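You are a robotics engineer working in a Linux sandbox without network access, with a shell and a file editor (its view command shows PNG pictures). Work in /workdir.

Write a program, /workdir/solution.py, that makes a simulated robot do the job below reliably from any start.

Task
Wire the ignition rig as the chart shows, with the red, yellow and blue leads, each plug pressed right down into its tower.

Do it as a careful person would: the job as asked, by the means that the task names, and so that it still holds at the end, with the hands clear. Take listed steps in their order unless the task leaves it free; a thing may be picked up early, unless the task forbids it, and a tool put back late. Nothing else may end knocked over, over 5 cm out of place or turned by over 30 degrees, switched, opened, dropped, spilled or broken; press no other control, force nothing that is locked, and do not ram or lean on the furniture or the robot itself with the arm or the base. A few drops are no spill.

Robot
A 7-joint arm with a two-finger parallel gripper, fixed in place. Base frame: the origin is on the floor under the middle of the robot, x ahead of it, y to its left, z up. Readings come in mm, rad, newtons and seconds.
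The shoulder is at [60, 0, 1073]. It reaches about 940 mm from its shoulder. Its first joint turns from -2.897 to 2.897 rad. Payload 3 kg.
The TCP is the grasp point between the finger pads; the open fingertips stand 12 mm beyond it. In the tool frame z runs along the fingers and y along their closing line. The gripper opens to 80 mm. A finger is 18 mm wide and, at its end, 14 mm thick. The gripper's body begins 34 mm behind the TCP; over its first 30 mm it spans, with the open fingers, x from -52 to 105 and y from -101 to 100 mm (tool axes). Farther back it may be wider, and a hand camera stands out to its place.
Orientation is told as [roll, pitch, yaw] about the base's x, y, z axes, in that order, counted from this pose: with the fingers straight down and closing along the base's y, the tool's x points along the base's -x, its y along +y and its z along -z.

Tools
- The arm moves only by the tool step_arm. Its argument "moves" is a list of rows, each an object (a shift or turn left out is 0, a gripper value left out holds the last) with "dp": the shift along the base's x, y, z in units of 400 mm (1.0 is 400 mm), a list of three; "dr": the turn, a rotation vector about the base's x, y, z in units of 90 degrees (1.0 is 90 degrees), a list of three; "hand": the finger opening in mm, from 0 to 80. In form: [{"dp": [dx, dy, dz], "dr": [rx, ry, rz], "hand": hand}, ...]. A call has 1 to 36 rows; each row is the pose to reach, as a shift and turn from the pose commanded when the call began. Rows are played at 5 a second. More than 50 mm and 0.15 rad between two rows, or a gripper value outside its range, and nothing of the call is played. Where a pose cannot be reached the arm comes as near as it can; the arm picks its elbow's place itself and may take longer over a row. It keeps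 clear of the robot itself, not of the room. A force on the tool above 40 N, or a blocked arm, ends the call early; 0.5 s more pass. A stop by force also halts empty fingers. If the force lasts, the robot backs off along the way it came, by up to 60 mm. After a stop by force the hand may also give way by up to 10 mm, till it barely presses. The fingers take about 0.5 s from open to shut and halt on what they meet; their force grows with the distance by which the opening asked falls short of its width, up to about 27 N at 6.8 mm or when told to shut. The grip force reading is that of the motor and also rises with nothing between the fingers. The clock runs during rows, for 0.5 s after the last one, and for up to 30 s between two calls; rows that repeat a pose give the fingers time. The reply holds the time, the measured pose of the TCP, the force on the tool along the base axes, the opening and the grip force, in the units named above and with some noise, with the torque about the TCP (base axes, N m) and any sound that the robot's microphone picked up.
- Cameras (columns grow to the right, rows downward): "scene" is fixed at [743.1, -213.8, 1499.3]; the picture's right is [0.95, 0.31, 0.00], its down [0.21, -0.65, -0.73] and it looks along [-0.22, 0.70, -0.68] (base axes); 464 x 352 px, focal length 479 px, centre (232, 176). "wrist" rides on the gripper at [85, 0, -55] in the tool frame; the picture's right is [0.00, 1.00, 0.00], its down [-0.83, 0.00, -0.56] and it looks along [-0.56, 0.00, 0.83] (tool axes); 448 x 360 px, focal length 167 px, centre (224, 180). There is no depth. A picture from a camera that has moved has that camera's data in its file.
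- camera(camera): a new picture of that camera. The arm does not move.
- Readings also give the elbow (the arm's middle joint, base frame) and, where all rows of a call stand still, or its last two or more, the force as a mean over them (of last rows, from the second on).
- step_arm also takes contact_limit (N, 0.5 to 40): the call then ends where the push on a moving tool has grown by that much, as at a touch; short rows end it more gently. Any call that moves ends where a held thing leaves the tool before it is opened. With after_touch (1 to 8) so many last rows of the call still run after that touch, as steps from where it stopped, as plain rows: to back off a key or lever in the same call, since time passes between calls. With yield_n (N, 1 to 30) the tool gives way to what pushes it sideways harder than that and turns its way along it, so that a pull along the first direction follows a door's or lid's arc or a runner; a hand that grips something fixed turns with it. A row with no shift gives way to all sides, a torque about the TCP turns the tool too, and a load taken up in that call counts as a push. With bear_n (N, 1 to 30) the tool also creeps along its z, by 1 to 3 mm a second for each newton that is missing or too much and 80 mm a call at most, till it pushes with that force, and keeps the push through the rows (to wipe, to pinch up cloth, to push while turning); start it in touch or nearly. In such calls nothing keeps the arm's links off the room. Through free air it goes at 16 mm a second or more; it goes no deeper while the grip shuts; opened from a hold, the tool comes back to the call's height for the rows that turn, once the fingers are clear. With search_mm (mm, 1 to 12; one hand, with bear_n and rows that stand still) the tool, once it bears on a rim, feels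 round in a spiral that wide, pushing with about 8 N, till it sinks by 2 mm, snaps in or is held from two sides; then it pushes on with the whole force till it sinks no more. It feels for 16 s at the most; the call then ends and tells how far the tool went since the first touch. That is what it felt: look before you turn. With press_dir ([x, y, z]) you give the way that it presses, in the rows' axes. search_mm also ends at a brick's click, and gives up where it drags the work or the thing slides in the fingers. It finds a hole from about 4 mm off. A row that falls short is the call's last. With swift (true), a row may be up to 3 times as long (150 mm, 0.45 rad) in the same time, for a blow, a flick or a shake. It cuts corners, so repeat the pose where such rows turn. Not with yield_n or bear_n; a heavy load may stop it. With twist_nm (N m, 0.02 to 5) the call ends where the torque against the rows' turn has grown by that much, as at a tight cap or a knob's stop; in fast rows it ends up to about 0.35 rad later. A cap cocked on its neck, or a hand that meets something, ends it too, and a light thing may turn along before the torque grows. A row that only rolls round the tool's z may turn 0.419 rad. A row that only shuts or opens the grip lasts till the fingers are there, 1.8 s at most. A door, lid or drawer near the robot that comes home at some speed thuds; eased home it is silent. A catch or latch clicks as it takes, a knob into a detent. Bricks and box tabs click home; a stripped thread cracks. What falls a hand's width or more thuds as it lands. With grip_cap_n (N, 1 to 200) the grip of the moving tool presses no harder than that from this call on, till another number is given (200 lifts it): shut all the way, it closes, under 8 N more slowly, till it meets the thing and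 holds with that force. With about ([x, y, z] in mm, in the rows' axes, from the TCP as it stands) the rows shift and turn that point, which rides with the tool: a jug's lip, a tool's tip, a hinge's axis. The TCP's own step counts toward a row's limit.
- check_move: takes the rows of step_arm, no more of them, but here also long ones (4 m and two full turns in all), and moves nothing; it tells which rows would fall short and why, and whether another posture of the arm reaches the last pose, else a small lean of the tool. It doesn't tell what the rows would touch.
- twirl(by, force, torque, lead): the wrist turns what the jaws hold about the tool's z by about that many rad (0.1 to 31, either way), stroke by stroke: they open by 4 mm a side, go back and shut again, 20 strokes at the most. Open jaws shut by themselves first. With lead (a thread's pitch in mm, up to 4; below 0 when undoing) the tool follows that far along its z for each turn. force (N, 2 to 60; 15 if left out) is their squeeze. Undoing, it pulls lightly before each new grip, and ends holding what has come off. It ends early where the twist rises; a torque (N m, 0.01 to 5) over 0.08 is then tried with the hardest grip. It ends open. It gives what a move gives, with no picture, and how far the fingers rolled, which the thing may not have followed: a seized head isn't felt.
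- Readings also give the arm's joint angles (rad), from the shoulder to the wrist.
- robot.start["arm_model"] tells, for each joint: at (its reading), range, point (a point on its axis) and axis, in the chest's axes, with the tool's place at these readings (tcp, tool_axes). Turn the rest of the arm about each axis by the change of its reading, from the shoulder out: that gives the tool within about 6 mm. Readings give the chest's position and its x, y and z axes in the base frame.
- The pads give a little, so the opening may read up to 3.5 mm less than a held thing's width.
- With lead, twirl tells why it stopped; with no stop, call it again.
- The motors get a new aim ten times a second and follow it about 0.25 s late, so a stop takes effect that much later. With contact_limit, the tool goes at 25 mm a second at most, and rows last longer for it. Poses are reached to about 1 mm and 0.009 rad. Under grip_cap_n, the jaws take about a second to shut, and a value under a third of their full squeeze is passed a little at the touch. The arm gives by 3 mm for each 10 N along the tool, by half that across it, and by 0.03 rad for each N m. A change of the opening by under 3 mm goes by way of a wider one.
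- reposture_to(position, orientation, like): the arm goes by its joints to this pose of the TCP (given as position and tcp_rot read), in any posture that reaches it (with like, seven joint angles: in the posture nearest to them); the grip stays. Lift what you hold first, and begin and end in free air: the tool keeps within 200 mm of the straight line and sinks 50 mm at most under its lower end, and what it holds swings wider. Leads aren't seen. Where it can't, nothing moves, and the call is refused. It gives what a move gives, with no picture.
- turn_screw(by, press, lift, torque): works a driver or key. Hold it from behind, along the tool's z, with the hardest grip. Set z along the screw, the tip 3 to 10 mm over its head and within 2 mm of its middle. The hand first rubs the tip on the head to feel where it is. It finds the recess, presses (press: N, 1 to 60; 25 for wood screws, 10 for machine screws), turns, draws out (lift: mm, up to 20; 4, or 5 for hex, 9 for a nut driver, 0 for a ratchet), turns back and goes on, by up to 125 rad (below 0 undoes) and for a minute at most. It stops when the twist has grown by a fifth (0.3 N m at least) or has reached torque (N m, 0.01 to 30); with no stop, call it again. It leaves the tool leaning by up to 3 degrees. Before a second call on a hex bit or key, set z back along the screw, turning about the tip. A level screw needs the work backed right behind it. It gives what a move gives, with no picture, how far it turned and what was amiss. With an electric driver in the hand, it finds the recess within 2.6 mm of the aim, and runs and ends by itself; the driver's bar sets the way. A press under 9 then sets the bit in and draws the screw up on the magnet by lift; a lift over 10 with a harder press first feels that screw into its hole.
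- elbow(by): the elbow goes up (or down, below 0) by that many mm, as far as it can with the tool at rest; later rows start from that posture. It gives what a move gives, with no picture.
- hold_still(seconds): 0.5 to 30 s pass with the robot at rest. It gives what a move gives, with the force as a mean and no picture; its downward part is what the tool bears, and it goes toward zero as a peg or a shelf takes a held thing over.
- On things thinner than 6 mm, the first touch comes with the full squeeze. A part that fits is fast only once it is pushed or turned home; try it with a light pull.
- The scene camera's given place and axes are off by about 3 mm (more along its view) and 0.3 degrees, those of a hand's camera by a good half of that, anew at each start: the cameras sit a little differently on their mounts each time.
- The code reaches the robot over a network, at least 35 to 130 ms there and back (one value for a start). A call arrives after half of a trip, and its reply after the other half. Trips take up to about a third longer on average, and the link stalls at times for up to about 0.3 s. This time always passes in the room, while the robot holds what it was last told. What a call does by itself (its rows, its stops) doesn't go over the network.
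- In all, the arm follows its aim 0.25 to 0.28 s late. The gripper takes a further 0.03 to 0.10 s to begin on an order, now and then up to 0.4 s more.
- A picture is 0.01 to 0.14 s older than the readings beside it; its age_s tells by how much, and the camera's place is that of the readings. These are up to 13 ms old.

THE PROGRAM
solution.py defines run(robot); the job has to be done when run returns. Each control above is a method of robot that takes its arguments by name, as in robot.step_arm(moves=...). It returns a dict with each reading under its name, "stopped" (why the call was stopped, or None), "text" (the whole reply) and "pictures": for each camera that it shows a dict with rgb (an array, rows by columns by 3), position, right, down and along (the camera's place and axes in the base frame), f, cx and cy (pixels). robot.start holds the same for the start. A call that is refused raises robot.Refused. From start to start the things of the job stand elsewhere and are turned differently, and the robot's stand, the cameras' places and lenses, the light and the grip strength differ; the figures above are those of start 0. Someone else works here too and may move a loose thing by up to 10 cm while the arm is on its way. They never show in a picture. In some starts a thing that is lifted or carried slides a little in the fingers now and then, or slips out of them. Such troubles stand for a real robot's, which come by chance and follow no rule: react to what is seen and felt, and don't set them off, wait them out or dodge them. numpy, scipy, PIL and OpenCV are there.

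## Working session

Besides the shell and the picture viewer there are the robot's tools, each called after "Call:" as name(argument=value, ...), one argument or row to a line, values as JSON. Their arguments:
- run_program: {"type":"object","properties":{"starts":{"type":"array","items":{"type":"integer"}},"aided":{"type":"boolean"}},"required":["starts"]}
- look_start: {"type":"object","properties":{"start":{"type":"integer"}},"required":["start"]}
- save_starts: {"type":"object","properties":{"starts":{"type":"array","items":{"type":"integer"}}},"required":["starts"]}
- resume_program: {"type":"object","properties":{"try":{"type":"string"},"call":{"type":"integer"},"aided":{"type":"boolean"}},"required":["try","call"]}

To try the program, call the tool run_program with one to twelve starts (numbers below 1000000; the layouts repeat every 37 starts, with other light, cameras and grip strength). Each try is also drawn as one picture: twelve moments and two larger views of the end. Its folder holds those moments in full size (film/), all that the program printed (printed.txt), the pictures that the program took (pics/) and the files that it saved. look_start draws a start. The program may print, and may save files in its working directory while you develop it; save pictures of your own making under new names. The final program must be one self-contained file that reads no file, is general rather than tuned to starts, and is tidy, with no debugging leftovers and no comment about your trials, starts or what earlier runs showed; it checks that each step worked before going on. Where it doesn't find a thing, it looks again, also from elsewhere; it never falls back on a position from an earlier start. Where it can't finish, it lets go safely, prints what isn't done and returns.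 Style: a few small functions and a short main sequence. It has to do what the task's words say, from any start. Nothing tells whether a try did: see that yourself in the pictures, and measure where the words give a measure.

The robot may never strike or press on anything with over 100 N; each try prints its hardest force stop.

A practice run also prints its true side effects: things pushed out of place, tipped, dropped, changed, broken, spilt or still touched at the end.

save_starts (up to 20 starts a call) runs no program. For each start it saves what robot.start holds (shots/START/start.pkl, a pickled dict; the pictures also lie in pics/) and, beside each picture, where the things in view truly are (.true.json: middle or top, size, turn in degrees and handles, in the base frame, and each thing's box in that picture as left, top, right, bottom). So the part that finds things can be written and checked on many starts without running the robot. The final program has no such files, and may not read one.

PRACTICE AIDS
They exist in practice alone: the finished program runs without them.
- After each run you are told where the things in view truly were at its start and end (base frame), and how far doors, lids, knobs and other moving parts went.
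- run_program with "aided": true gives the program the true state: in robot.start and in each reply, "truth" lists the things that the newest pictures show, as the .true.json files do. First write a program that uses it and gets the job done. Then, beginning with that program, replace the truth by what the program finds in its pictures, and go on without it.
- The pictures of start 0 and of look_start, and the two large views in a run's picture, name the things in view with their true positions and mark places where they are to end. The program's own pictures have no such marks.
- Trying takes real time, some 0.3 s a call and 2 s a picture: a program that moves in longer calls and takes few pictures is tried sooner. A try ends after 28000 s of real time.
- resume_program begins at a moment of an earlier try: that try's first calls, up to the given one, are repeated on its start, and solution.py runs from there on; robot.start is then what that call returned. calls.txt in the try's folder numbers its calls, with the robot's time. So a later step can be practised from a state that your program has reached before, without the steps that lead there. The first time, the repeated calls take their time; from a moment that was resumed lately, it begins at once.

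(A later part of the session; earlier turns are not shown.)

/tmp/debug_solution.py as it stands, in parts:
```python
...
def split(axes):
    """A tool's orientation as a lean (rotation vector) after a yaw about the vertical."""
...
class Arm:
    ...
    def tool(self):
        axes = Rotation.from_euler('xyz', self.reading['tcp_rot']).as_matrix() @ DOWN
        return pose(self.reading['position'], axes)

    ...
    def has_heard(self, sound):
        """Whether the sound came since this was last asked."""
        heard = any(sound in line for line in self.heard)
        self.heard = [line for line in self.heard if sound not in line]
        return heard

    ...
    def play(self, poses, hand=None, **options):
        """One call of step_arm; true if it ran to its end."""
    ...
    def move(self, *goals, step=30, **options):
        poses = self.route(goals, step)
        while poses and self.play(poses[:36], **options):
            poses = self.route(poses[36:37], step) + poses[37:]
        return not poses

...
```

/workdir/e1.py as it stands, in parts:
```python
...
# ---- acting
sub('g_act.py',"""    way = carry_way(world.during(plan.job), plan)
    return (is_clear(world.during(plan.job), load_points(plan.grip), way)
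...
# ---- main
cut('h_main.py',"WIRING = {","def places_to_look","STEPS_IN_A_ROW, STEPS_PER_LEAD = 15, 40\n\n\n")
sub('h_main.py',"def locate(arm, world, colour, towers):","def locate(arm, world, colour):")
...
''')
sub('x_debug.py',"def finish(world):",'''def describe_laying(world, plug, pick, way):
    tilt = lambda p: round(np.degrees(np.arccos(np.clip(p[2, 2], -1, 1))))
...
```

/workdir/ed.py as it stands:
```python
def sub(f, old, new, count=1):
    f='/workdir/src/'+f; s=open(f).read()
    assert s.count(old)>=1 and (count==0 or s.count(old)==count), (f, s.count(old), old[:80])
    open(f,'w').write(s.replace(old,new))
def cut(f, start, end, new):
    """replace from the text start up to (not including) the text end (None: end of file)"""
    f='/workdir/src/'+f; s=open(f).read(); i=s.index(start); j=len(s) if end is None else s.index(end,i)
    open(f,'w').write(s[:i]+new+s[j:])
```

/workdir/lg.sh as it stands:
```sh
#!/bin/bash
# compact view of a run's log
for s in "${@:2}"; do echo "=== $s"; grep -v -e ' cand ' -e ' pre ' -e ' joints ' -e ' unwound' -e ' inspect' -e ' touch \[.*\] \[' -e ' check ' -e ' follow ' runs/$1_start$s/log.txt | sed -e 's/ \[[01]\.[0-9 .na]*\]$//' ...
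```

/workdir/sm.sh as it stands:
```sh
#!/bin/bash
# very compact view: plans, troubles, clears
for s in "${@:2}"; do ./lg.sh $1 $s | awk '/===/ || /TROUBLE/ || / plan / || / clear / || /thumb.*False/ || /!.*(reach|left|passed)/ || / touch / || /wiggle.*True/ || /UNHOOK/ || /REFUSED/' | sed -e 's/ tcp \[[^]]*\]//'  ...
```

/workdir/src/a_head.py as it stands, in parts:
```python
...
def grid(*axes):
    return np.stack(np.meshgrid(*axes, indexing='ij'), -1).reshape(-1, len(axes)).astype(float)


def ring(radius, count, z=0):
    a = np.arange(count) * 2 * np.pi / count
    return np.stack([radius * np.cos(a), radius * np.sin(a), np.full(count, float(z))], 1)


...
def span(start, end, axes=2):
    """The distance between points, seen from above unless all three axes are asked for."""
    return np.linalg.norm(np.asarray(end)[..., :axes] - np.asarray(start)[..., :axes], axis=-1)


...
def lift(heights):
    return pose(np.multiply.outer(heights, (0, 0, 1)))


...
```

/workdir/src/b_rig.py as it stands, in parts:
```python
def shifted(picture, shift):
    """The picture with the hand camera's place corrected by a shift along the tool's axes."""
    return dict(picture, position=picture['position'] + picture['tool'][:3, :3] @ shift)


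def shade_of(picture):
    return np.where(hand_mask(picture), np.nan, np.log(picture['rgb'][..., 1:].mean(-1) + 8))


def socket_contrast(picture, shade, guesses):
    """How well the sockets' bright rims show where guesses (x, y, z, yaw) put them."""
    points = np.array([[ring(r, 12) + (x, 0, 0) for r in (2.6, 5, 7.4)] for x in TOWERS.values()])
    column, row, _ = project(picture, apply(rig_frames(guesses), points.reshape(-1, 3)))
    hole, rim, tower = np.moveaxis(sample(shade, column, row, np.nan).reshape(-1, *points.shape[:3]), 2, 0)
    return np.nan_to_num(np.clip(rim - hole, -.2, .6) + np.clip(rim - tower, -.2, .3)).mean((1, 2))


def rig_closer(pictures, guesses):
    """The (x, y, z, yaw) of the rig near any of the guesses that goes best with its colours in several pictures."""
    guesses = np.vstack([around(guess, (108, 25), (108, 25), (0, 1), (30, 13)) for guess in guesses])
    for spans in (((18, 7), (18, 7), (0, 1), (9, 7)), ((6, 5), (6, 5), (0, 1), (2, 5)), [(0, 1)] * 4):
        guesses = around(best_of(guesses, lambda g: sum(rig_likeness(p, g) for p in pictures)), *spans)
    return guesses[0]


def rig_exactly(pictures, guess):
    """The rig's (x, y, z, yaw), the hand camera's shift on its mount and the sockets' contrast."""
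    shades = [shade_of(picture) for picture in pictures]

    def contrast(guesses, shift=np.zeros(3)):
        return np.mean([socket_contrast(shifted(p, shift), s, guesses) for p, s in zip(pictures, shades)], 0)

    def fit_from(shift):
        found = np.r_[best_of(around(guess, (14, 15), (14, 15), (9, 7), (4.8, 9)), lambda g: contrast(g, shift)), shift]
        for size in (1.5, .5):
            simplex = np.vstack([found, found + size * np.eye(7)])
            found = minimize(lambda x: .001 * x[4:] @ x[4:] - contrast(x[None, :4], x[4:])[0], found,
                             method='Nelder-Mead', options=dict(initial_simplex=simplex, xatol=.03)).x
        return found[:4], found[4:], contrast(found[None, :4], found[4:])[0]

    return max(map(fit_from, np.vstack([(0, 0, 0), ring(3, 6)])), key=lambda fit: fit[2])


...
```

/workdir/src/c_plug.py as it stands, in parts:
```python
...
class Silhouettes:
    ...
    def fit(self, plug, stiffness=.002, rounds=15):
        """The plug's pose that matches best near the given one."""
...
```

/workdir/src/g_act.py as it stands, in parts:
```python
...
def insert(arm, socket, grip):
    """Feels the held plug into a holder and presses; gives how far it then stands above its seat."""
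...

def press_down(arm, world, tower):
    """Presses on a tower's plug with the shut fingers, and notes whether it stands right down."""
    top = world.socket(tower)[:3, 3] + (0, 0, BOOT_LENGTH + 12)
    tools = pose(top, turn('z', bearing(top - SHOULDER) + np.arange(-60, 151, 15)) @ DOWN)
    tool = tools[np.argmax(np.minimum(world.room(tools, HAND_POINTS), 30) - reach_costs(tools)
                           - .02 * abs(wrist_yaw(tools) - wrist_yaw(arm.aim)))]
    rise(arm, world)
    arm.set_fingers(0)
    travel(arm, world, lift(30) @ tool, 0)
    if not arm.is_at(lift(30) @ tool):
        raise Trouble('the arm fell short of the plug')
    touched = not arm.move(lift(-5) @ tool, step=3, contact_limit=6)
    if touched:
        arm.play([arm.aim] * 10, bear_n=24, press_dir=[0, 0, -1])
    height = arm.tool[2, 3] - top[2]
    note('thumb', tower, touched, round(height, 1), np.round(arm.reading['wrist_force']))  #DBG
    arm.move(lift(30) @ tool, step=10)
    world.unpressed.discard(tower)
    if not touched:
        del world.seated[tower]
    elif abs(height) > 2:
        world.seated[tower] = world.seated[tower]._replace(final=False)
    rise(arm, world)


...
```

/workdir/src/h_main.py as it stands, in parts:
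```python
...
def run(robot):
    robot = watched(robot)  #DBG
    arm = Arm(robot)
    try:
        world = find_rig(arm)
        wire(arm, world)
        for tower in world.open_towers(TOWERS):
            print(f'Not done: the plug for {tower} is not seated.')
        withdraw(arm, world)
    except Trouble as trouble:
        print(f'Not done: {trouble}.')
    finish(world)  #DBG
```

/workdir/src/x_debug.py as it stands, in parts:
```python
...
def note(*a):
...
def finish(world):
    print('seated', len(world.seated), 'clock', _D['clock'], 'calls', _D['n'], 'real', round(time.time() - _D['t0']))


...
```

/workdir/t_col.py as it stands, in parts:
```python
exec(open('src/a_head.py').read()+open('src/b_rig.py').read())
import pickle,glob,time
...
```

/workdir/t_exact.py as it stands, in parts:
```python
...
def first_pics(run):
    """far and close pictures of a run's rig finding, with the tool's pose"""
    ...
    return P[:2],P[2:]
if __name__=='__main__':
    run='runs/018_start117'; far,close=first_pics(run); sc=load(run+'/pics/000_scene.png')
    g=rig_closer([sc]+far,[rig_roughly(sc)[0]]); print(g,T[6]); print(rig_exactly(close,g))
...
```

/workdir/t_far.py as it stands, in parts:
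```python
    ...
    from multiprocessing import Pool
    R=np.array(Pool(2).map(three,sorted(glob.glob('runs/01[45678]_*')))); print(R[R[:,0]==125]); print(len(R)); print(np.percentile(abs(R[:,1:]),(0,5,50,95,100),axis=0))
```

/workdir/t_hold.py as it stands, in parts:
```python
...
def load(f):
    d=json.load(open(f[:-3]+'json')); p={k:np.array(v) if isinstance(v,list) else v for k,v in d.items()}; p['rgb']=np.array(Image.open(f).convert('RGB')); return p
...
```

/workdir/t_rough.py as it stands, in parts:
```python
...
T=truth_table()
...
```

View /workdir/v/a.png

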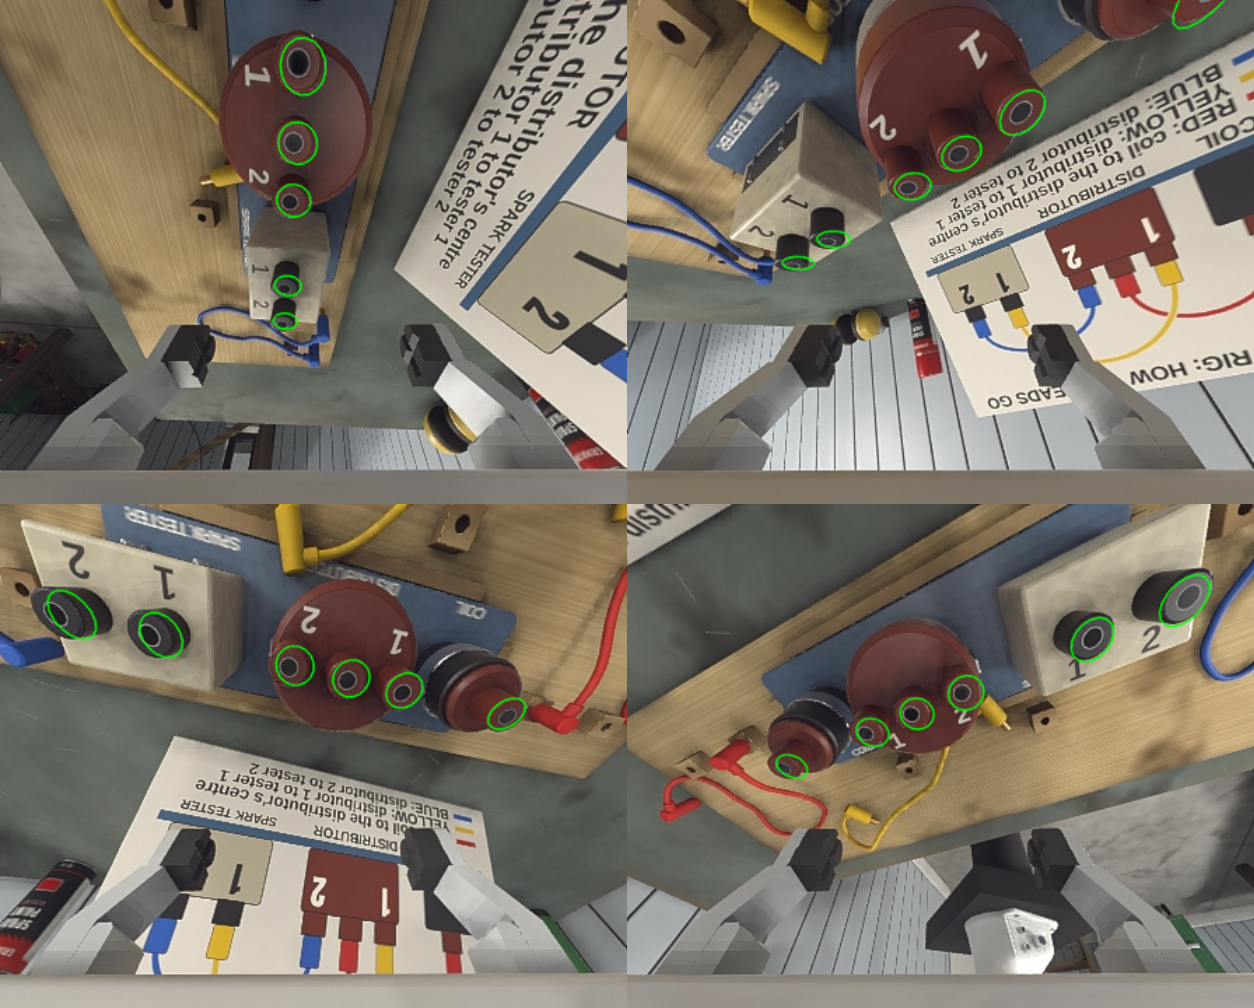

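```bash
cd /workdir; cat > /tmp/e11.py <<'EOF'
import sys; sys.path.insert(0,'/workdir')
from ed import *
sub('b_rig.py','''    return max(map(fit_from, np.vstack([(0, 0, 0), ring(3, 6)])), key=lambda fit: fit[2])
''','''    def best_from(shifts):
        return max(map(fit_from, shifts), key=lambda fit: fit[2])

    across = best_from(np.vstack([(0, 0, 0), ring(3, 6)]))[1]
    return best_from(across + grid([0], [0], np.arange(-7.5, 8, 2.5)))
''')
sub('g_act.py','''    touched = not arm.move(lift(-5) @ tool, step=3, contact_limit=6)
    if touched:
        arm.play([arm.aim] * 10, bear_n=24, press_dir=[0, 0, -1])
    height = arm.tool[2, 3] - top[2]
    note('thumb', tower, touched, round(height, 1), np.round(arm.reading['wrist_force']))  #DBG
    arm.move(lift(30) @ tool, step=10)
    world.unpressed.discard(tower)
    if not touched:
        del world.seated[tower]
    elif abs(height) > 2:
''','''    touched = not arm.move(lift(-9) @ tool, step=3, contact_limit=6)
    note('thumb', tower, touched, 0, '') if not touched else None  #DBG
    down = touched and any(push(arm, top[2], force) for force in (24, 30))
    arm.move(lift(30) @ tool, step=10)
    world.unpressed.discard(tower)
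    if not touched:
        del world.seated[tower]
    elif not down:
''')
sub('g_act.py','''def press_down(''','''def push(arm, level, force):
    """Bears down on a plug; true if it snaps in or the tool is at the level of a plug that is right down."""
    arm.has_heard('snap')
    arm.play([arm.aim] * 10, bear_n=force, press_dir=[0, 0, -1])
    note('thumb', force, True, round(arm.tool[2, 3] - level, 1), np.round(arm.reading['wrist_force']))  #DBG
    return arm.has_heard('snap') or -2.5 < arm.tool[2, 3] - level < .7


def press_down(''')
sub('h_main.py','''    finish(world)  #DBG''','''    finish(locals().get('world'))  #DBG''')
sub('x_debug.py',"len(world.seated), 'clock'","world and len(world.seated), 'clock'")
EOF
python3 /tmp/e11.py; cat > t_exact2.py <<'EOF'
from t_exact import *
import time
def one(run):
    x=first_pics(run)
    if x is None or run.endswith('125'): return None
    far,close=x; s=int(run.split('start')[1]); rng=np.random.default_rng(s)
    g=T[s%37]+np.r_[rng.uniform(-10,10,2),0,rng.uniform(-3,3)]; g[2]=855
    if s==117: g=rig_closer([load(run+'/pics/000_scene.png')]+far,[T[6]])+(-2.5,3,0,1)
    t=time.time(); r,sh,c=rig_exactly(close,g); t=time.time()-t
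    per=[socket_contrast(shifted(p,sh),shade_of(p),r[None])[0] for p in close]
    return [s,span(r,T[s%37]),r[2],*sh,c,min(per),t]
if __name__=='__main__':
    from multiprocessing import Pool
    R=np.array([r for r in Pool(2).map(one,sorted(glob.glob('runs/01[45678]_*'))) if r]); print(R[R[:,0]==117],len(R)); print(np.percentile(R[:,1:],(0,5,50,95,100),axis=0))
EOF
python3 t_exact2.py; for s in 123 121 114; do echo == $s; grep -E ' plan | search |thumb|snap' runs/018_start$s/log.txt | grep -A4 -E 'plan yellow.*->(dist|tester)' | sed 's/ end .*//; s/it sank and bears again, or is held from two sides//' | cut -c1-90 | tail -12; done
```

```text
[[117.     0.69 855.28  -1.27   2.55   4.18   0.72   0.6   26.31]] 31
[[  0.06 854.2   -3.01  -2.54  -3.2    0.58   0.39  22.57]
 [  0.32 854.28  -2.16  -2.    -2.79   0.61   0.44  23.22]
 [  0.81 854.74   0.1   -0.19  -0.05   0.69   0.56  29.35]
 [  1.68 855.22   2.14   1.78   2.89   0.74   0.62  34.44]
 [  1.95 855.28   2.23   2.55   4.18   0.74   0.64  35.14]]
== 123
441 plan yellow None->tester 1
454 search [-0.2  0.2  3.5] [ 1.  1. -1.]
465    !  ['heard: snap'] [-4. -3. 24.]
465 thumb tester 1 True -0.0 [-4. -3. 24.]
504 plan yellow None->distributor 1
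516    ! in row 6:  ['heard: snap'] [ 2.  0. -1.]
516 search [ 0.9 -0.2  0.1] [ 2.  0. -1.]
556 plan blue None->tester 2
652 plan blue None->block 214
== 121
283 plan yellow None->tester 1
297 search [-0.9 -1.3  3.3] [0. 1. 1.]
308    !  ['heard: snap'] [-4. -4. 24.]
308 thumb tester 1 True -0.6 [-4. -4. 24.]
347 plan yellow None->distributor 1
360    ! in row 6:  ['heard: snap'] [0. 0. 1.]
360 search [1.5 1.2 0.2] [0. 0. 1.]
399 plan yellow tester 1->tester 1
411    ! in row 6:  ['heard: snap'] [-1.  0.  2.]
411 search [ 1.5  0.9 -1.8] [-1.  0.  2.]
658 plan blue None->tester 2
671 search [0.5 0.2 0.8] [ 0. -2.  1.]
== 114
472 plan yellow None->distributor 1
484    ! in row 6:  ['heard: snap'] [ 0.  2. -2.]
484 search [-0.4  0.  -0.7] [ 0.  2. -2.]
524 plan yellow None->tester 1
537    ! in row 6:  ['heard: snap'] [-1. -1.  0.]
537 search [-1.   0.5  0.4] [-1. -1.  0.]
545 thumb tester 1 True -0.4 [-8. -4. 25.]
585 plan blue None->tester 2
```

```bash
cd /workdir; ./sm.sh 018 134 114
```

```text
=== 134
57 R ->dcentre 43.6 [-257 65 -69] spin -30 lean 30 pl 26 o 110 turn -62
62 touch [ 0.4 0.1 -13.3]
64 !! fingers met something beside the lead
107 clear R (-257, 65, -69) held 104 off -> (-218, -203, -69) over 45 tilt 6->11 lean 20->15 turn 180
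154 R ->coil 21.8 [-174 -191 -88] spin -257 lean 75 pl 0 o 120 turn 184
217 R coil->dcentre 10.3 [-112 0 16] spin 0 lean 15 pl 16 o 100 turn -17
268 R ->coil 7.3 [-214 9 -65] spin -180 lean 0 pl 7 o 60 turn 118
320 Y ->d1 13.8 [-178 -18 -71] spin -210 lean 30 pl 2 o -150 turn -232
380 Y ->t1 0.3 [ 74 -91 -65] spin 0 lean 15 pl 21 o -110 turn -11
389 !! plug did not come with the fingers
427 Y d1->b214 HANG 52.2 [-47 -0 17] spin 0 lean 15 pl 14 o -160 turn -17
508 Y ->b214 HANG 46.0 [217 9 -64] spin 0 lean 15 pl 19 o -130 turn 34
564 Y ->d1 10.0 [ 162 -102 -74] spin 11 lean 15 pl 49 o 140 turn -84
617 Y ->t1 6.6 [213 12 -62] spin 0 lean 0 pl 8 o 110 turn -93
676 B ->b75 52.4 [151 129 -87] spin -150 lean 60 pl 26 o 40 turn -8
730 B ->d2 20.6 [ 133 -161 -76] spin -180 lean 45 pl 17 o -30 turn 100
745 wiggle [True, False]
749 !! plug did not go in
787 B ->b214 HANG 39.4 [ 76 -87 -64] spin 0 lean 15 pl 14 o -130 turn 113
844 B ->t2 39.5 [187 -33 -56] spin 30 lean 90 pl 49 o -50 turn -288
852 !! plug did not come with the fingers
890 B ->b214 HANG 42.0 [218 9 -63] spin -180 lean 30 pl 37 o 10 turn 67
953 clear B (186, 24, -87) held 37 off -> (220, -151, -82) over 47 tilt 111->111 lean 25->47 turn -208
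1073 clear B (15, -171, -83) held 9 off -> (154, -129, -69) over -48 tilt 104->32 lean 44->33 turn 36
1077 touch [ 0.7 1.3 -7.4]
1079 !! fingers met something beside the lead
1122 clear B (35, 8, -25) held 52 off -> (145, -143, -86) over 109 tilt 115->87 lean 20->33 turn -128
1174 clear B (100, -146, -85) held 48 off -> (235, -131, -66) over -19 tilt 87->15 lean 40->33 turn 101
1222 B ->b214 18.6 [268 -94 -87] spin -172 lean 30 pl 39 o 0 turn 56
1230 !! plug did not come with the fingers
1268 B ->t2 41.4 [279 -41 -91] spin -101 lean 75 pl 11 o 0 turn 34
1331 B t2->d2 17.4 [122 1 16] spin -180 lean 15 pl 14 o -40 turn -43
1398 clear B (6, -65, -67) held 60 off -> (-10, -119, -88) over 118 tilt 131->89 lean 0->47 turn 10
1445 B ->t2 23.6 [-35 -88 -65] spin 0 lean 60 pl 42 o -90 turn 69
1453 !! plug did not come with the fingers
1490 B ->t2 28.5 [-33 -84 -61] spin -180 lean 60 pl 43 o -90 turn 74
1494 !! plug is not where it was seen
1532 B ->t2 45.0 [-39 -81 -66] spin 2 lean 30 pl 38 o -120 turn 38
1537 touch [ 0.8 -0 -13.8]
1539 !! fingers met something beside the lead
1585 B ->t2 45.7 [-39 -80 -69] spin -180 lean 15 pl 33 o -120 turn 36
1591 touch [-3.1 3 -2.6]
1593 !! fingers met something beside the lead
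1595 UNHOOK (-110, 0, 0)
1633 B ->t2 36.1 [ 94 -85 -68] spin 0 lean 45 pl 47 o -100 turn 16
1636 !! plug is not where it was seen
1674 B ->t2 46.9 [ 94 -86 -69] spin -180 lean 30 pl 38 o -110 turn 17
1678 !! plug is not where it was seen
1716 B d2->b214 HANG 43.7 [15 0 17] spin -180 lean 30 pl 30 o -50 turn -33
1772 B ->d2 7.5 [253 -83 -70] spin 0 lean 15 pl 10 o 20 turn -152
1824 B d2->t2 20.1 [14 -0 17] spin 0 lean 15 pl 11 o 60 turn 36
1886 B ->d2 11.8 [218 8 -61] spin 0 lean 15 pl 17 o 40 turn -199
=== 114
56 R ->b-214 3.0 [-183 -54 -69] spin 0 lean 15 pl 16 o -130 turn -27
111 R ->dcentre 0.4 [-312 110 -84] spin 0 lean 30 pl 18 o 100 turn -12
163 R dcentre->b-214 HANG 47.9 [-16 0 16] spin 0 lean 15 pl 15 o 150 turn 53
175 !! lead caught on something or slipped out
212 R ->b-75 21.8 [-143 -68 -79] spin -217 lean 60 pl 18 o 80 turn 19
217 touch [ 0.3 1.8 -43.9]
219 !! fingers met something beside the lead
257 R ->b-296 25.1 [-142 -68 -80] spin -39 lean 45 pl 24 o 80 turn 13
312 R ->dcentre 5.4 [-202 -95 -69] spin 0 lean 15 pl 25 o 100 turn -132
364 R ->coil 1.2 [-297 10 -65] spin -180 lean 15 pl 19 o 60 turn 117
417 Y ->b75 4.7 [ 106 -121 -70] spin 0 lean 30 pl 16 o 100 turn -31
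472 Y ->d1 15.7 [-180 -119 -75] spin 0 lean 0 pl 32 o -130 turn -56
524 Y ->t1 2.4 [ 76 -87 -65] spin -15 lean 30 pl 28 o -130 turn 99
585 B ->t2 37.9 [202 100 -83] spin -114 lean 75 pl 15 o 100 turn -242
648 B t2->d2 23.7 [121 -1 16] spin 0 lean 0 pl 2 o -130 turn 128
706 clear B (28, -73, -75) held 15 off -> (14, -119, -65) over 52 tilt 125->90 lean 25->45 turn -7
710 touch [-3.3 -0.5 -2.9]
712 !! fingers met something beside the lead
750 B d2->b214 HANG 51.6 [14 -1 16] spin 0 lean 0 pl 4 o -30 turn -257
813 clear B (215, -10, -82) held 44 off -> (188, -134, -87) over -21 tilt 148->86 lean 20->47 turn -77
864 clear B (231, -128, -82) held 10 off -> (55, -120, -58) over 29 tilt 146->60 lean 46->45 turn -81
929 clear B (7, -64, -76) held 97 off -> (-19, -139, -158) over 152 tilt 134->102 lean 0->33 turn -124
933 touch [-0.2 1.2 -6.4]
935 !! fingers met something beside the lead
978 clear B (6, -63, -77) held 69 off -> (136, -119, -88) over 78 tilt 135->90 lean 0->45 turn -36
1033 B ->t2 50.1 [ -1 -145 -92] spin 85 lean 75 pl 15 o -110 turn -153
1095 B t2->d2 23.5 [123 -2 16] spin -180 lean 0 pl 1 o -40 turn 64
1147 B ->t2 39.7 [ 64 -50 -47] spin -183 lean 45 pl 43 o -40 turn 123
```

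```bash
cd /workdir; ls; ls src; cat src/build.sh 2>/dev/null || cat build.sh; wc -l src/*.py
```

```text
ba.py
base.py
build.sh
cases.pkl
dbg.py
e1.py
e2.py
ed.py
f_new.pkl
f_old.pkl
geo.py
holds.pkl
lg.sh
lib.py
lint.py
mont.py
pics
pv.py
rigs.pkl
rigs9.pkl
runs
shots
show.py
sm.sh
solution.py
src
src_old1
src_old2
src_old3
src_old4
src_old5
start0
sumclose.py
t_cases.py
t_chart.py
t_clear.py
t_close.py
t_col.py
t_col2.py
t_data.py
t_exact.py
t_exact2.py
t_f2.py
t_fail.py
t_far.py
t_find.py
t_follow.py
t_fuzz.py
t_hand.py
t_hand2.py
t_hang.py
t_hold.py
t_jobs.py
t_land.py
t_mc.py
t_move.py
t_none.py
t_out.py
t_park.py
t_plan.py
t_plug.py
t_rig.py
t_rig2.py
t_rig3.py
t_rig4.py
t_rig5.py
t_rough.py
t_rough2.py
t_same.py
t_sat.py
t_seat.py
t_spin.py
t_stats.py
t_stats2.py
t_thumb.py
t_why.py
v
a_head.py
b_rig.py
c_plug.py
d_arm.py
e_world.py
f_plan.py
g_act.py
h_main.py
x_collect.py
x_debug.py
y_exp1.py
#!/bin/bash
cd /workdir
if [ "$1" = final ]; then cat src/[a-h]_*.py | grep -v '#DBG' > solution.py; else cat src/[a-h]_*.py src/x_debug.py > solution.py; fi
python3 -c "import ast;ast.parse(open('solution.py').read())" && wc -l solution.py
  157 src/a_head.py
   92 src/b_rig.py
  251 src/c_plug.py
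  138 src/d_arm.py
  292 src/e_world.py
  301 src/f_plan.py
  216 src/g_act.py
  136 src/h_main.py
   21 src/x_collect.py
   71 src/x_debug.py
   24 src/y_exp1.py
 1699 total
```

```bash
cd /workdir; cat src/a_head.py src/b_rig.py
```

```text
"""Wires the ignition rig: finds each plug with the hand camera and presses it into its tower.

Lengths are in mm and angles in degrees. A pose is a 4 x 4 matrix. The rig's frame has x along the
row of towers (coil to tester), y towards the chart and z = 0 at the towers' tops. A plug's frame
has its origin where the pin leaves the boot, z up the boot and x along the cable's outlet.
"""
import copy
from collections import Counter, deque, namedtuple
from contextlib import suppress
from itertools import islice

import cv2
import numpy as np
from scipy import ndimage
from scipy.optimize import least_squares, minimize
from scipy.sparse.csgraph import dijkstra
from scipy.spatial.distance import cdist
from scipy.spatial.transform import Rotation

TOWERS = {'coil': -112, 'distributor 1': -47, 'distributor centre': -16, 'distributor 2': 15,
          'tester 1': 82, 'tester 2': 122}
BOARD, BENCH = -100, -114
USUAL_TOWER_HEIGHT = 855
CHART_SLOPE = 63
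# Where the chart draws the plug on each of the towers, from the middle of its lower edge.
CHART_PLUGS = [(x, 185, 0) for x in (-133, -54, -17, 21, 102, 151)]
BLOCKS = {f'block {x}': (x, y, -82) for x, y in ((-296, 10), (-214, 10), (-75, -90), (75, -90), (214, 10), (296, 10))}
HOLDERS = {name: np.array(top, float) for name, top in [*BLOCKS.items(), *((t, (x, 0, 0)) for t, x in TOWERS.items())]}

# Solids of the rig and its board: (x, y, half length, half width, corner radius, top).
BOARD_SOLID = (0, -75, 360, 155, 0, BOARD)
SOLIDS = np.array(
    [(x, 0, 10, 10, 10, 0) for x in TOWERS.values()]
    + [(-112, 0, 26, 26, 26, -23), (-16, 0, 43, 43, 43, -20), (103, 0, 41, 32, 0, -20),
       (0, 0, 155, 55, 0, -94), (0, 0, 120, 67, 0, -90), (0, 0, 167, 32, 0, -90), BOARD_SOLID]
    + [(x, y, 11, 11, 0, top) for x, y, top in BLOCKS.values()],
    float)

SHOULDER = np.array([60., 0, 1073])
DOWN = np.diag([-1., 1, -1])


# ---------------------------------------------------------------- geometry

def turn(axis, degrees):
    """Rotation matrices about 'x', 'y' or 'z'."""
    return Rotation.from_rotvec(np.multiply.outer(np.radians(degrees), np.eye(3)['xyz'.index(axis)])).as_matrix()


def pose(place=(0, 0, 0), axes=np.eye(3)):
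    place = np.asarray(place, float)
    result = np.zeros(np.broadcast_shapes(place.shape[:-1], axes.shape[:-2]) + (4, 4))
    result[..., :3, :3], result[..., :3, 3], result[..., 3, 3] = axes, place, 1
    return result


def apply(frame, points):
    """Points of a frame (or of each of many frames) in its parent's coordinates."""
    points = np.asarray(points, float)
    shift = frame[..., :3, 3] if points.ndim == 1 else frame[..., None, :3, 3]
    return points @ np.swapaxes(frame[..., :3, :3], -1, -2) + shift


def grid(*axes):
    return np.stack(np.meshgrid(*axes, indexing='ij'), -1).reshape(-1, len(axes)).astype(float)


def ring(radius, count, z=0):
    a = np.arange(count) * 2 * np.pi / count
    return np.stack([radius * np.cos(a), radius * np.sin(a), np.full(count, float(z))], 1)


def wrap(degrees, middle=0):
    return (degrees - middle + 180) % 360 - 180 + middle


def bearing(vector):
    return np.degrees(np.arctan2(vector[..., 1], vector[..., 0]))


def span(start, end, axes=2):
    """The distance between points, seen from above unless all three axes are asked for."""
    return np.linalg.norm(np.asarray(end)[..., :axes] - np.asarray(start)[..., :axes], axis=-1)


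def farthest(points, start):
    return points[span(start, points).argmax()]


def lift(heights):
    return pose(np.multiply.outer(heights, (0, 0, 1)))


def project(picture, points):
    """Pixel columns, rows and depths of points given in the base frame."""
    axes = np.array([picture['right'], picture['down'], picture['along']])
    local = (points - picture['position']) @ axes.T
    depth = np.maximum(local[..., 2], 1)
    return (picture['cx'] - .5 + picture['f'] * local[..., 0] / depth,
            picture['cy'] - .5 + picture['f'] * local[..., 1] / depth, depth)


def sample(image, column, row, outside=0.):
    """The image's values between pixels."""
    return ndimage.map_coordinates(image, [row, column], order=1, cval=outside)


# ---------------------------------------------------------------- finding the rig

def log_colours(rgb):
    """Redness, blueness and (weighted down) brightness: light and colour cast only shift them."""
    r, g, b = np.moveaxis(np.log(np.asarray(rgb, np.float32) + 8), -1, 0)
    return np.stack([r - g, b - g, .3 * g])


def rig_frames(guesses):
    return pose(guesses[..., :3], turn('z', guesses[..., 3]))


def rig_likeness(picture, guesses):
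    """Correlation of the picture with the colours of the rig's parts, for guesses (x, y, z, yaw)."""
    maroon, cream, steel_blue, wood = (120, 58, 54), (190, 180, 155), (75, 92, 120), (175, 142, 98)
    parts = [(np.vstack([ring(33, 12, -20), ring(15, 6, -20)]) + (-16, 0, 0), maroon),
             (ring(11, 6, -20) + (-112, 0, 0), maroon),
             (grid([70, 86, 103, 120, 136], [-24, 24], [-20]), cream),
             (grid([-145, -75, 45], [-45, 45], [-94]), steel_blue),
             (grid(np.arange(-140, 141, 28), [-44], [-94]), steel_blue),
             (grid(np.arange(-180, 181, 60), [-190, -130, -76], [BOARD]), wood),
             (grid([-250, -185, 185, 250], [-30, 50], [BOARD]), wood)]
    points = np.vstack([p for p, _ in parts])
    wanted = log_colours(np.vstack([np.tile(c, (len(p), 1)) for p, c in parts]))
    wanted -= wanted.mean(1, keepdims=True)
    column, row, _ = project(picture, apply(rig_frames(guesses), points))
    seen = np.stack([sample(plane, column, row) for plane in log_colours(picture['rgb'])], 1)
    seen -= seen.mean(2, keepdims=True)
    return (seen * wanted).sum((1, 2)) / np.linalg.norm(wanted) / (np.linalg.norm(seen, axis=(1, 2)) + .1)


def best_of(guesses, score):
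    return guesses[np.concatenate([score(part) for part in np.array_split(guesses, len(guesses) // 4000 + 1)]).argmax()]


def around(guess, *spans):
    return guess + grid(*[np.linspace(-half, half, count) for half, count in spans])


def rig_roughly(picture):
    """The best guess (x, y, z, yaw) in one picture of a rig whose front is turned to the robot, and its likeness."""
    places = grid(np.arange(-300, 950, 12), np.arange(-950, 950, 12), [USUAL_TOWER_HEIGHT])
    redness = cv2.GaussianBlur(log_colours(picture['rgb'])[0], (0, 0), 4)
    places = places[np.argsort(-sample(redness, *project(picture, places - (0, 0, 20))[:2], -1))[:600]]
    turns = np.arange(-66, 67, 6)
    yaws = np.add.outer(bearing(places) - 90, turns).ravel()
    guesses = np.c_[np.repeat(places, len(turns), 0) + turn('z', yaws) @ (16, 0, 0), yaws]
    guesses = around(best_of(guesses, lambda g: rig_likeness(picture, g)), (14, 15), (14, 15), (0, 1), (6, 13))
    likeness = rig_likeness(picture, guesses)
    return guesses[likeness.argmax()], likeness.max()


def shifted(picture, shift):
    """The picture with the hand camera's place corrected by a shift along the tool's axes."""
    return dict(picture, position=picture['position'] + picture['tool'][:3, :3] @ shift)


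def shade_of(picture):
    return np.where(hand_mask(picture), np.nan, np.log(picture['rgb'][..., 1:].mean(-1) + 8))


def socket_contrast(picture, shade, guesses):
    """How well the sockets' bright rims show where guesses (x, y, z, yaw) put them."""
    points = np.array([[ring(r, 12) + (x, 0, 0) for r in (2.6, 5, 7.4)] for x in TOWERS.values()])
    column, row, _ = project(picture, apply(rig_frames(guesses), points.reshape(-1, 3)))
    hole, rim, tower = np.moveaxis(sample(shade, column, row, np.nan).reshape(-1, *points.shape[:3]), 2, 0)
    return np.nan_to_num(np.clip(rim - hole, -.2, .6) + np.clip(rim - tower, -.2, .3)).mean((1, 2))


def rig_closer(pictures, guesses):
    """The (x, y, z, yaw) of the rig near any of the guesses that goes best with its colours in several pictures."""
    guesses = np.vstack([around(guess, (108, 25), (108, 25), (0, 1), (30, 13)) for guess in guesses])
    for spans in (((18, 7), (18, 7), (0, 1), (9, 7)), ((6, 5), (6, 5), (0, 1), (2, 5)), [(0, 1)] * 4):
        guesses = around(best_of(guesses, lambda g: sum(rig_likeness(p, g) for p in pictures)), *spans)
    return guesses[0]


def rig_exactly(pictures, guess):
    """The rig's (x, y, z, yaw), the hand camera's shift on its mount and the sockets' contrast."""
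    shades = [shade_of(picture) for picture in pictures]

    def contrast(guesses, shift=np.zeros(3)):
        return np.mean([socket_contrast(shifted(p, shift), s, guesses) for p, s in zip(pictures, shades)], 0)

    def fit_from(shift):
        found = np.r_[best_of(around(guess, (14, 15), (14, 15), (9, 7), (4.8, 9)), lambda g: contrast(g, shift)), shift]
        for size in (1.5, .5):
            simplex = np.vstack([found, found + size * np.eye(7)])
            found = minimize(lambda x: .001 * x[4:] @ x[4:] - contrast(x[None, :4], x[4:])[0], found,
                             method='Nelder-Mead', options=dict(initial_simplex=simplex, xatol=.03)).x
        return found[:4], found[4:], contrast(found[None, :4], found[4:])[0]

    def best_from(shifts):
        return max(map(fit_from, shifts), key=lambda fit: fit[2])

    across = best_from(np.vstack([(0, 0, 0), ring(3, 6)]))[1]
    return best_from(across + grid([0], [0], np.arange(-7.5, 8, 2.5)))


def chart_frames(rig, guesses):
    """Frames on the middle of the chart's lower edge, y up its face, for guesses (x, y, yaw)."""
    place = np.stack([guesses[..., 0], guesses[..., 1], np.full(guesses.shape[:-1], BENCH)], -1)
    return rig @ pose(place, turn('z', guesses[..., 2]) @ turn('x', CHART_SLOPE))


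def find_chart(pictures, rig):
    """The chart's (x, y, yaw) in the rig's frame: its white margin against what surrounds it."""
    def margin(inset):
        return np.vstack([grid(np.linspace(-190, 190, 12), [inset], [0]),
                          grid([inset - 210, 210 - inset], np.linspace(20, 220, 6), [0])])

    def contrast(guesses, inset):
        total = 0
        for picture in pictures:
            white = cv2.dilate(np.log(picture['rgb'].min(-1) + 8.), np.ones((3, 3)))
            white[hand_mask(picture)] = np.nan
            inner, outer = (sample(white, *project(picture, apply(chart_frames(rig, guesses), margin(d)))[:2], np.nan)
                            for d in (inset, -inset))
            total = total + np.nansum(np.clip(inner - outer, -.6, .6), 1)
        return total

    guess = best_of(grid(np.arange(-300, 301, 15), np.arange(60, 300, 12), np.arange(-36, 37, 4)),
                    lambda g: contrast(g, 16))
    return best_of(guess + grid(np.arange(-18, 19, 3), np.arange(-15, 16, 3), np.arange(-5, 6)),
                   lambda g: contrast(g, 6))


def hand_mask(picture):
    """Pixels of a hand camera's picture that the hand itself covers."""
    mask = np.zeros(picture['rgb'].shape[:2], np.uint8)
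    if 'tool' in picture:
        inner = picture['opening'] / 2
        parts = [grid([-18, 18], [-101, 101], [-36, -44])]
        for side in (-1, 1):
            parts += [grid([-10, 10], [inner - .5, inner + 14], [-9, 13]) * (1, side, 1),
                      np.vstack([grid([-10, 10], [inner + 2, inner + 15], [-8]),
                                 grid([-12, 12], [inner + 5, inner + 29], [-36])]) * (1, side, 1)]
        for part in parts:
            corners = np.stack(project(picture, apply(picture['tool'], part))[:2], 1)
            cv2.fillConvexPoly(mask, cv2.convexHull(np.round(corners).astype(np.int32)), 1)
        mask[int(project(picture, apply(picture['tool'], (18, 0, -34)))[1]):] = 1
    return mask > 0
```

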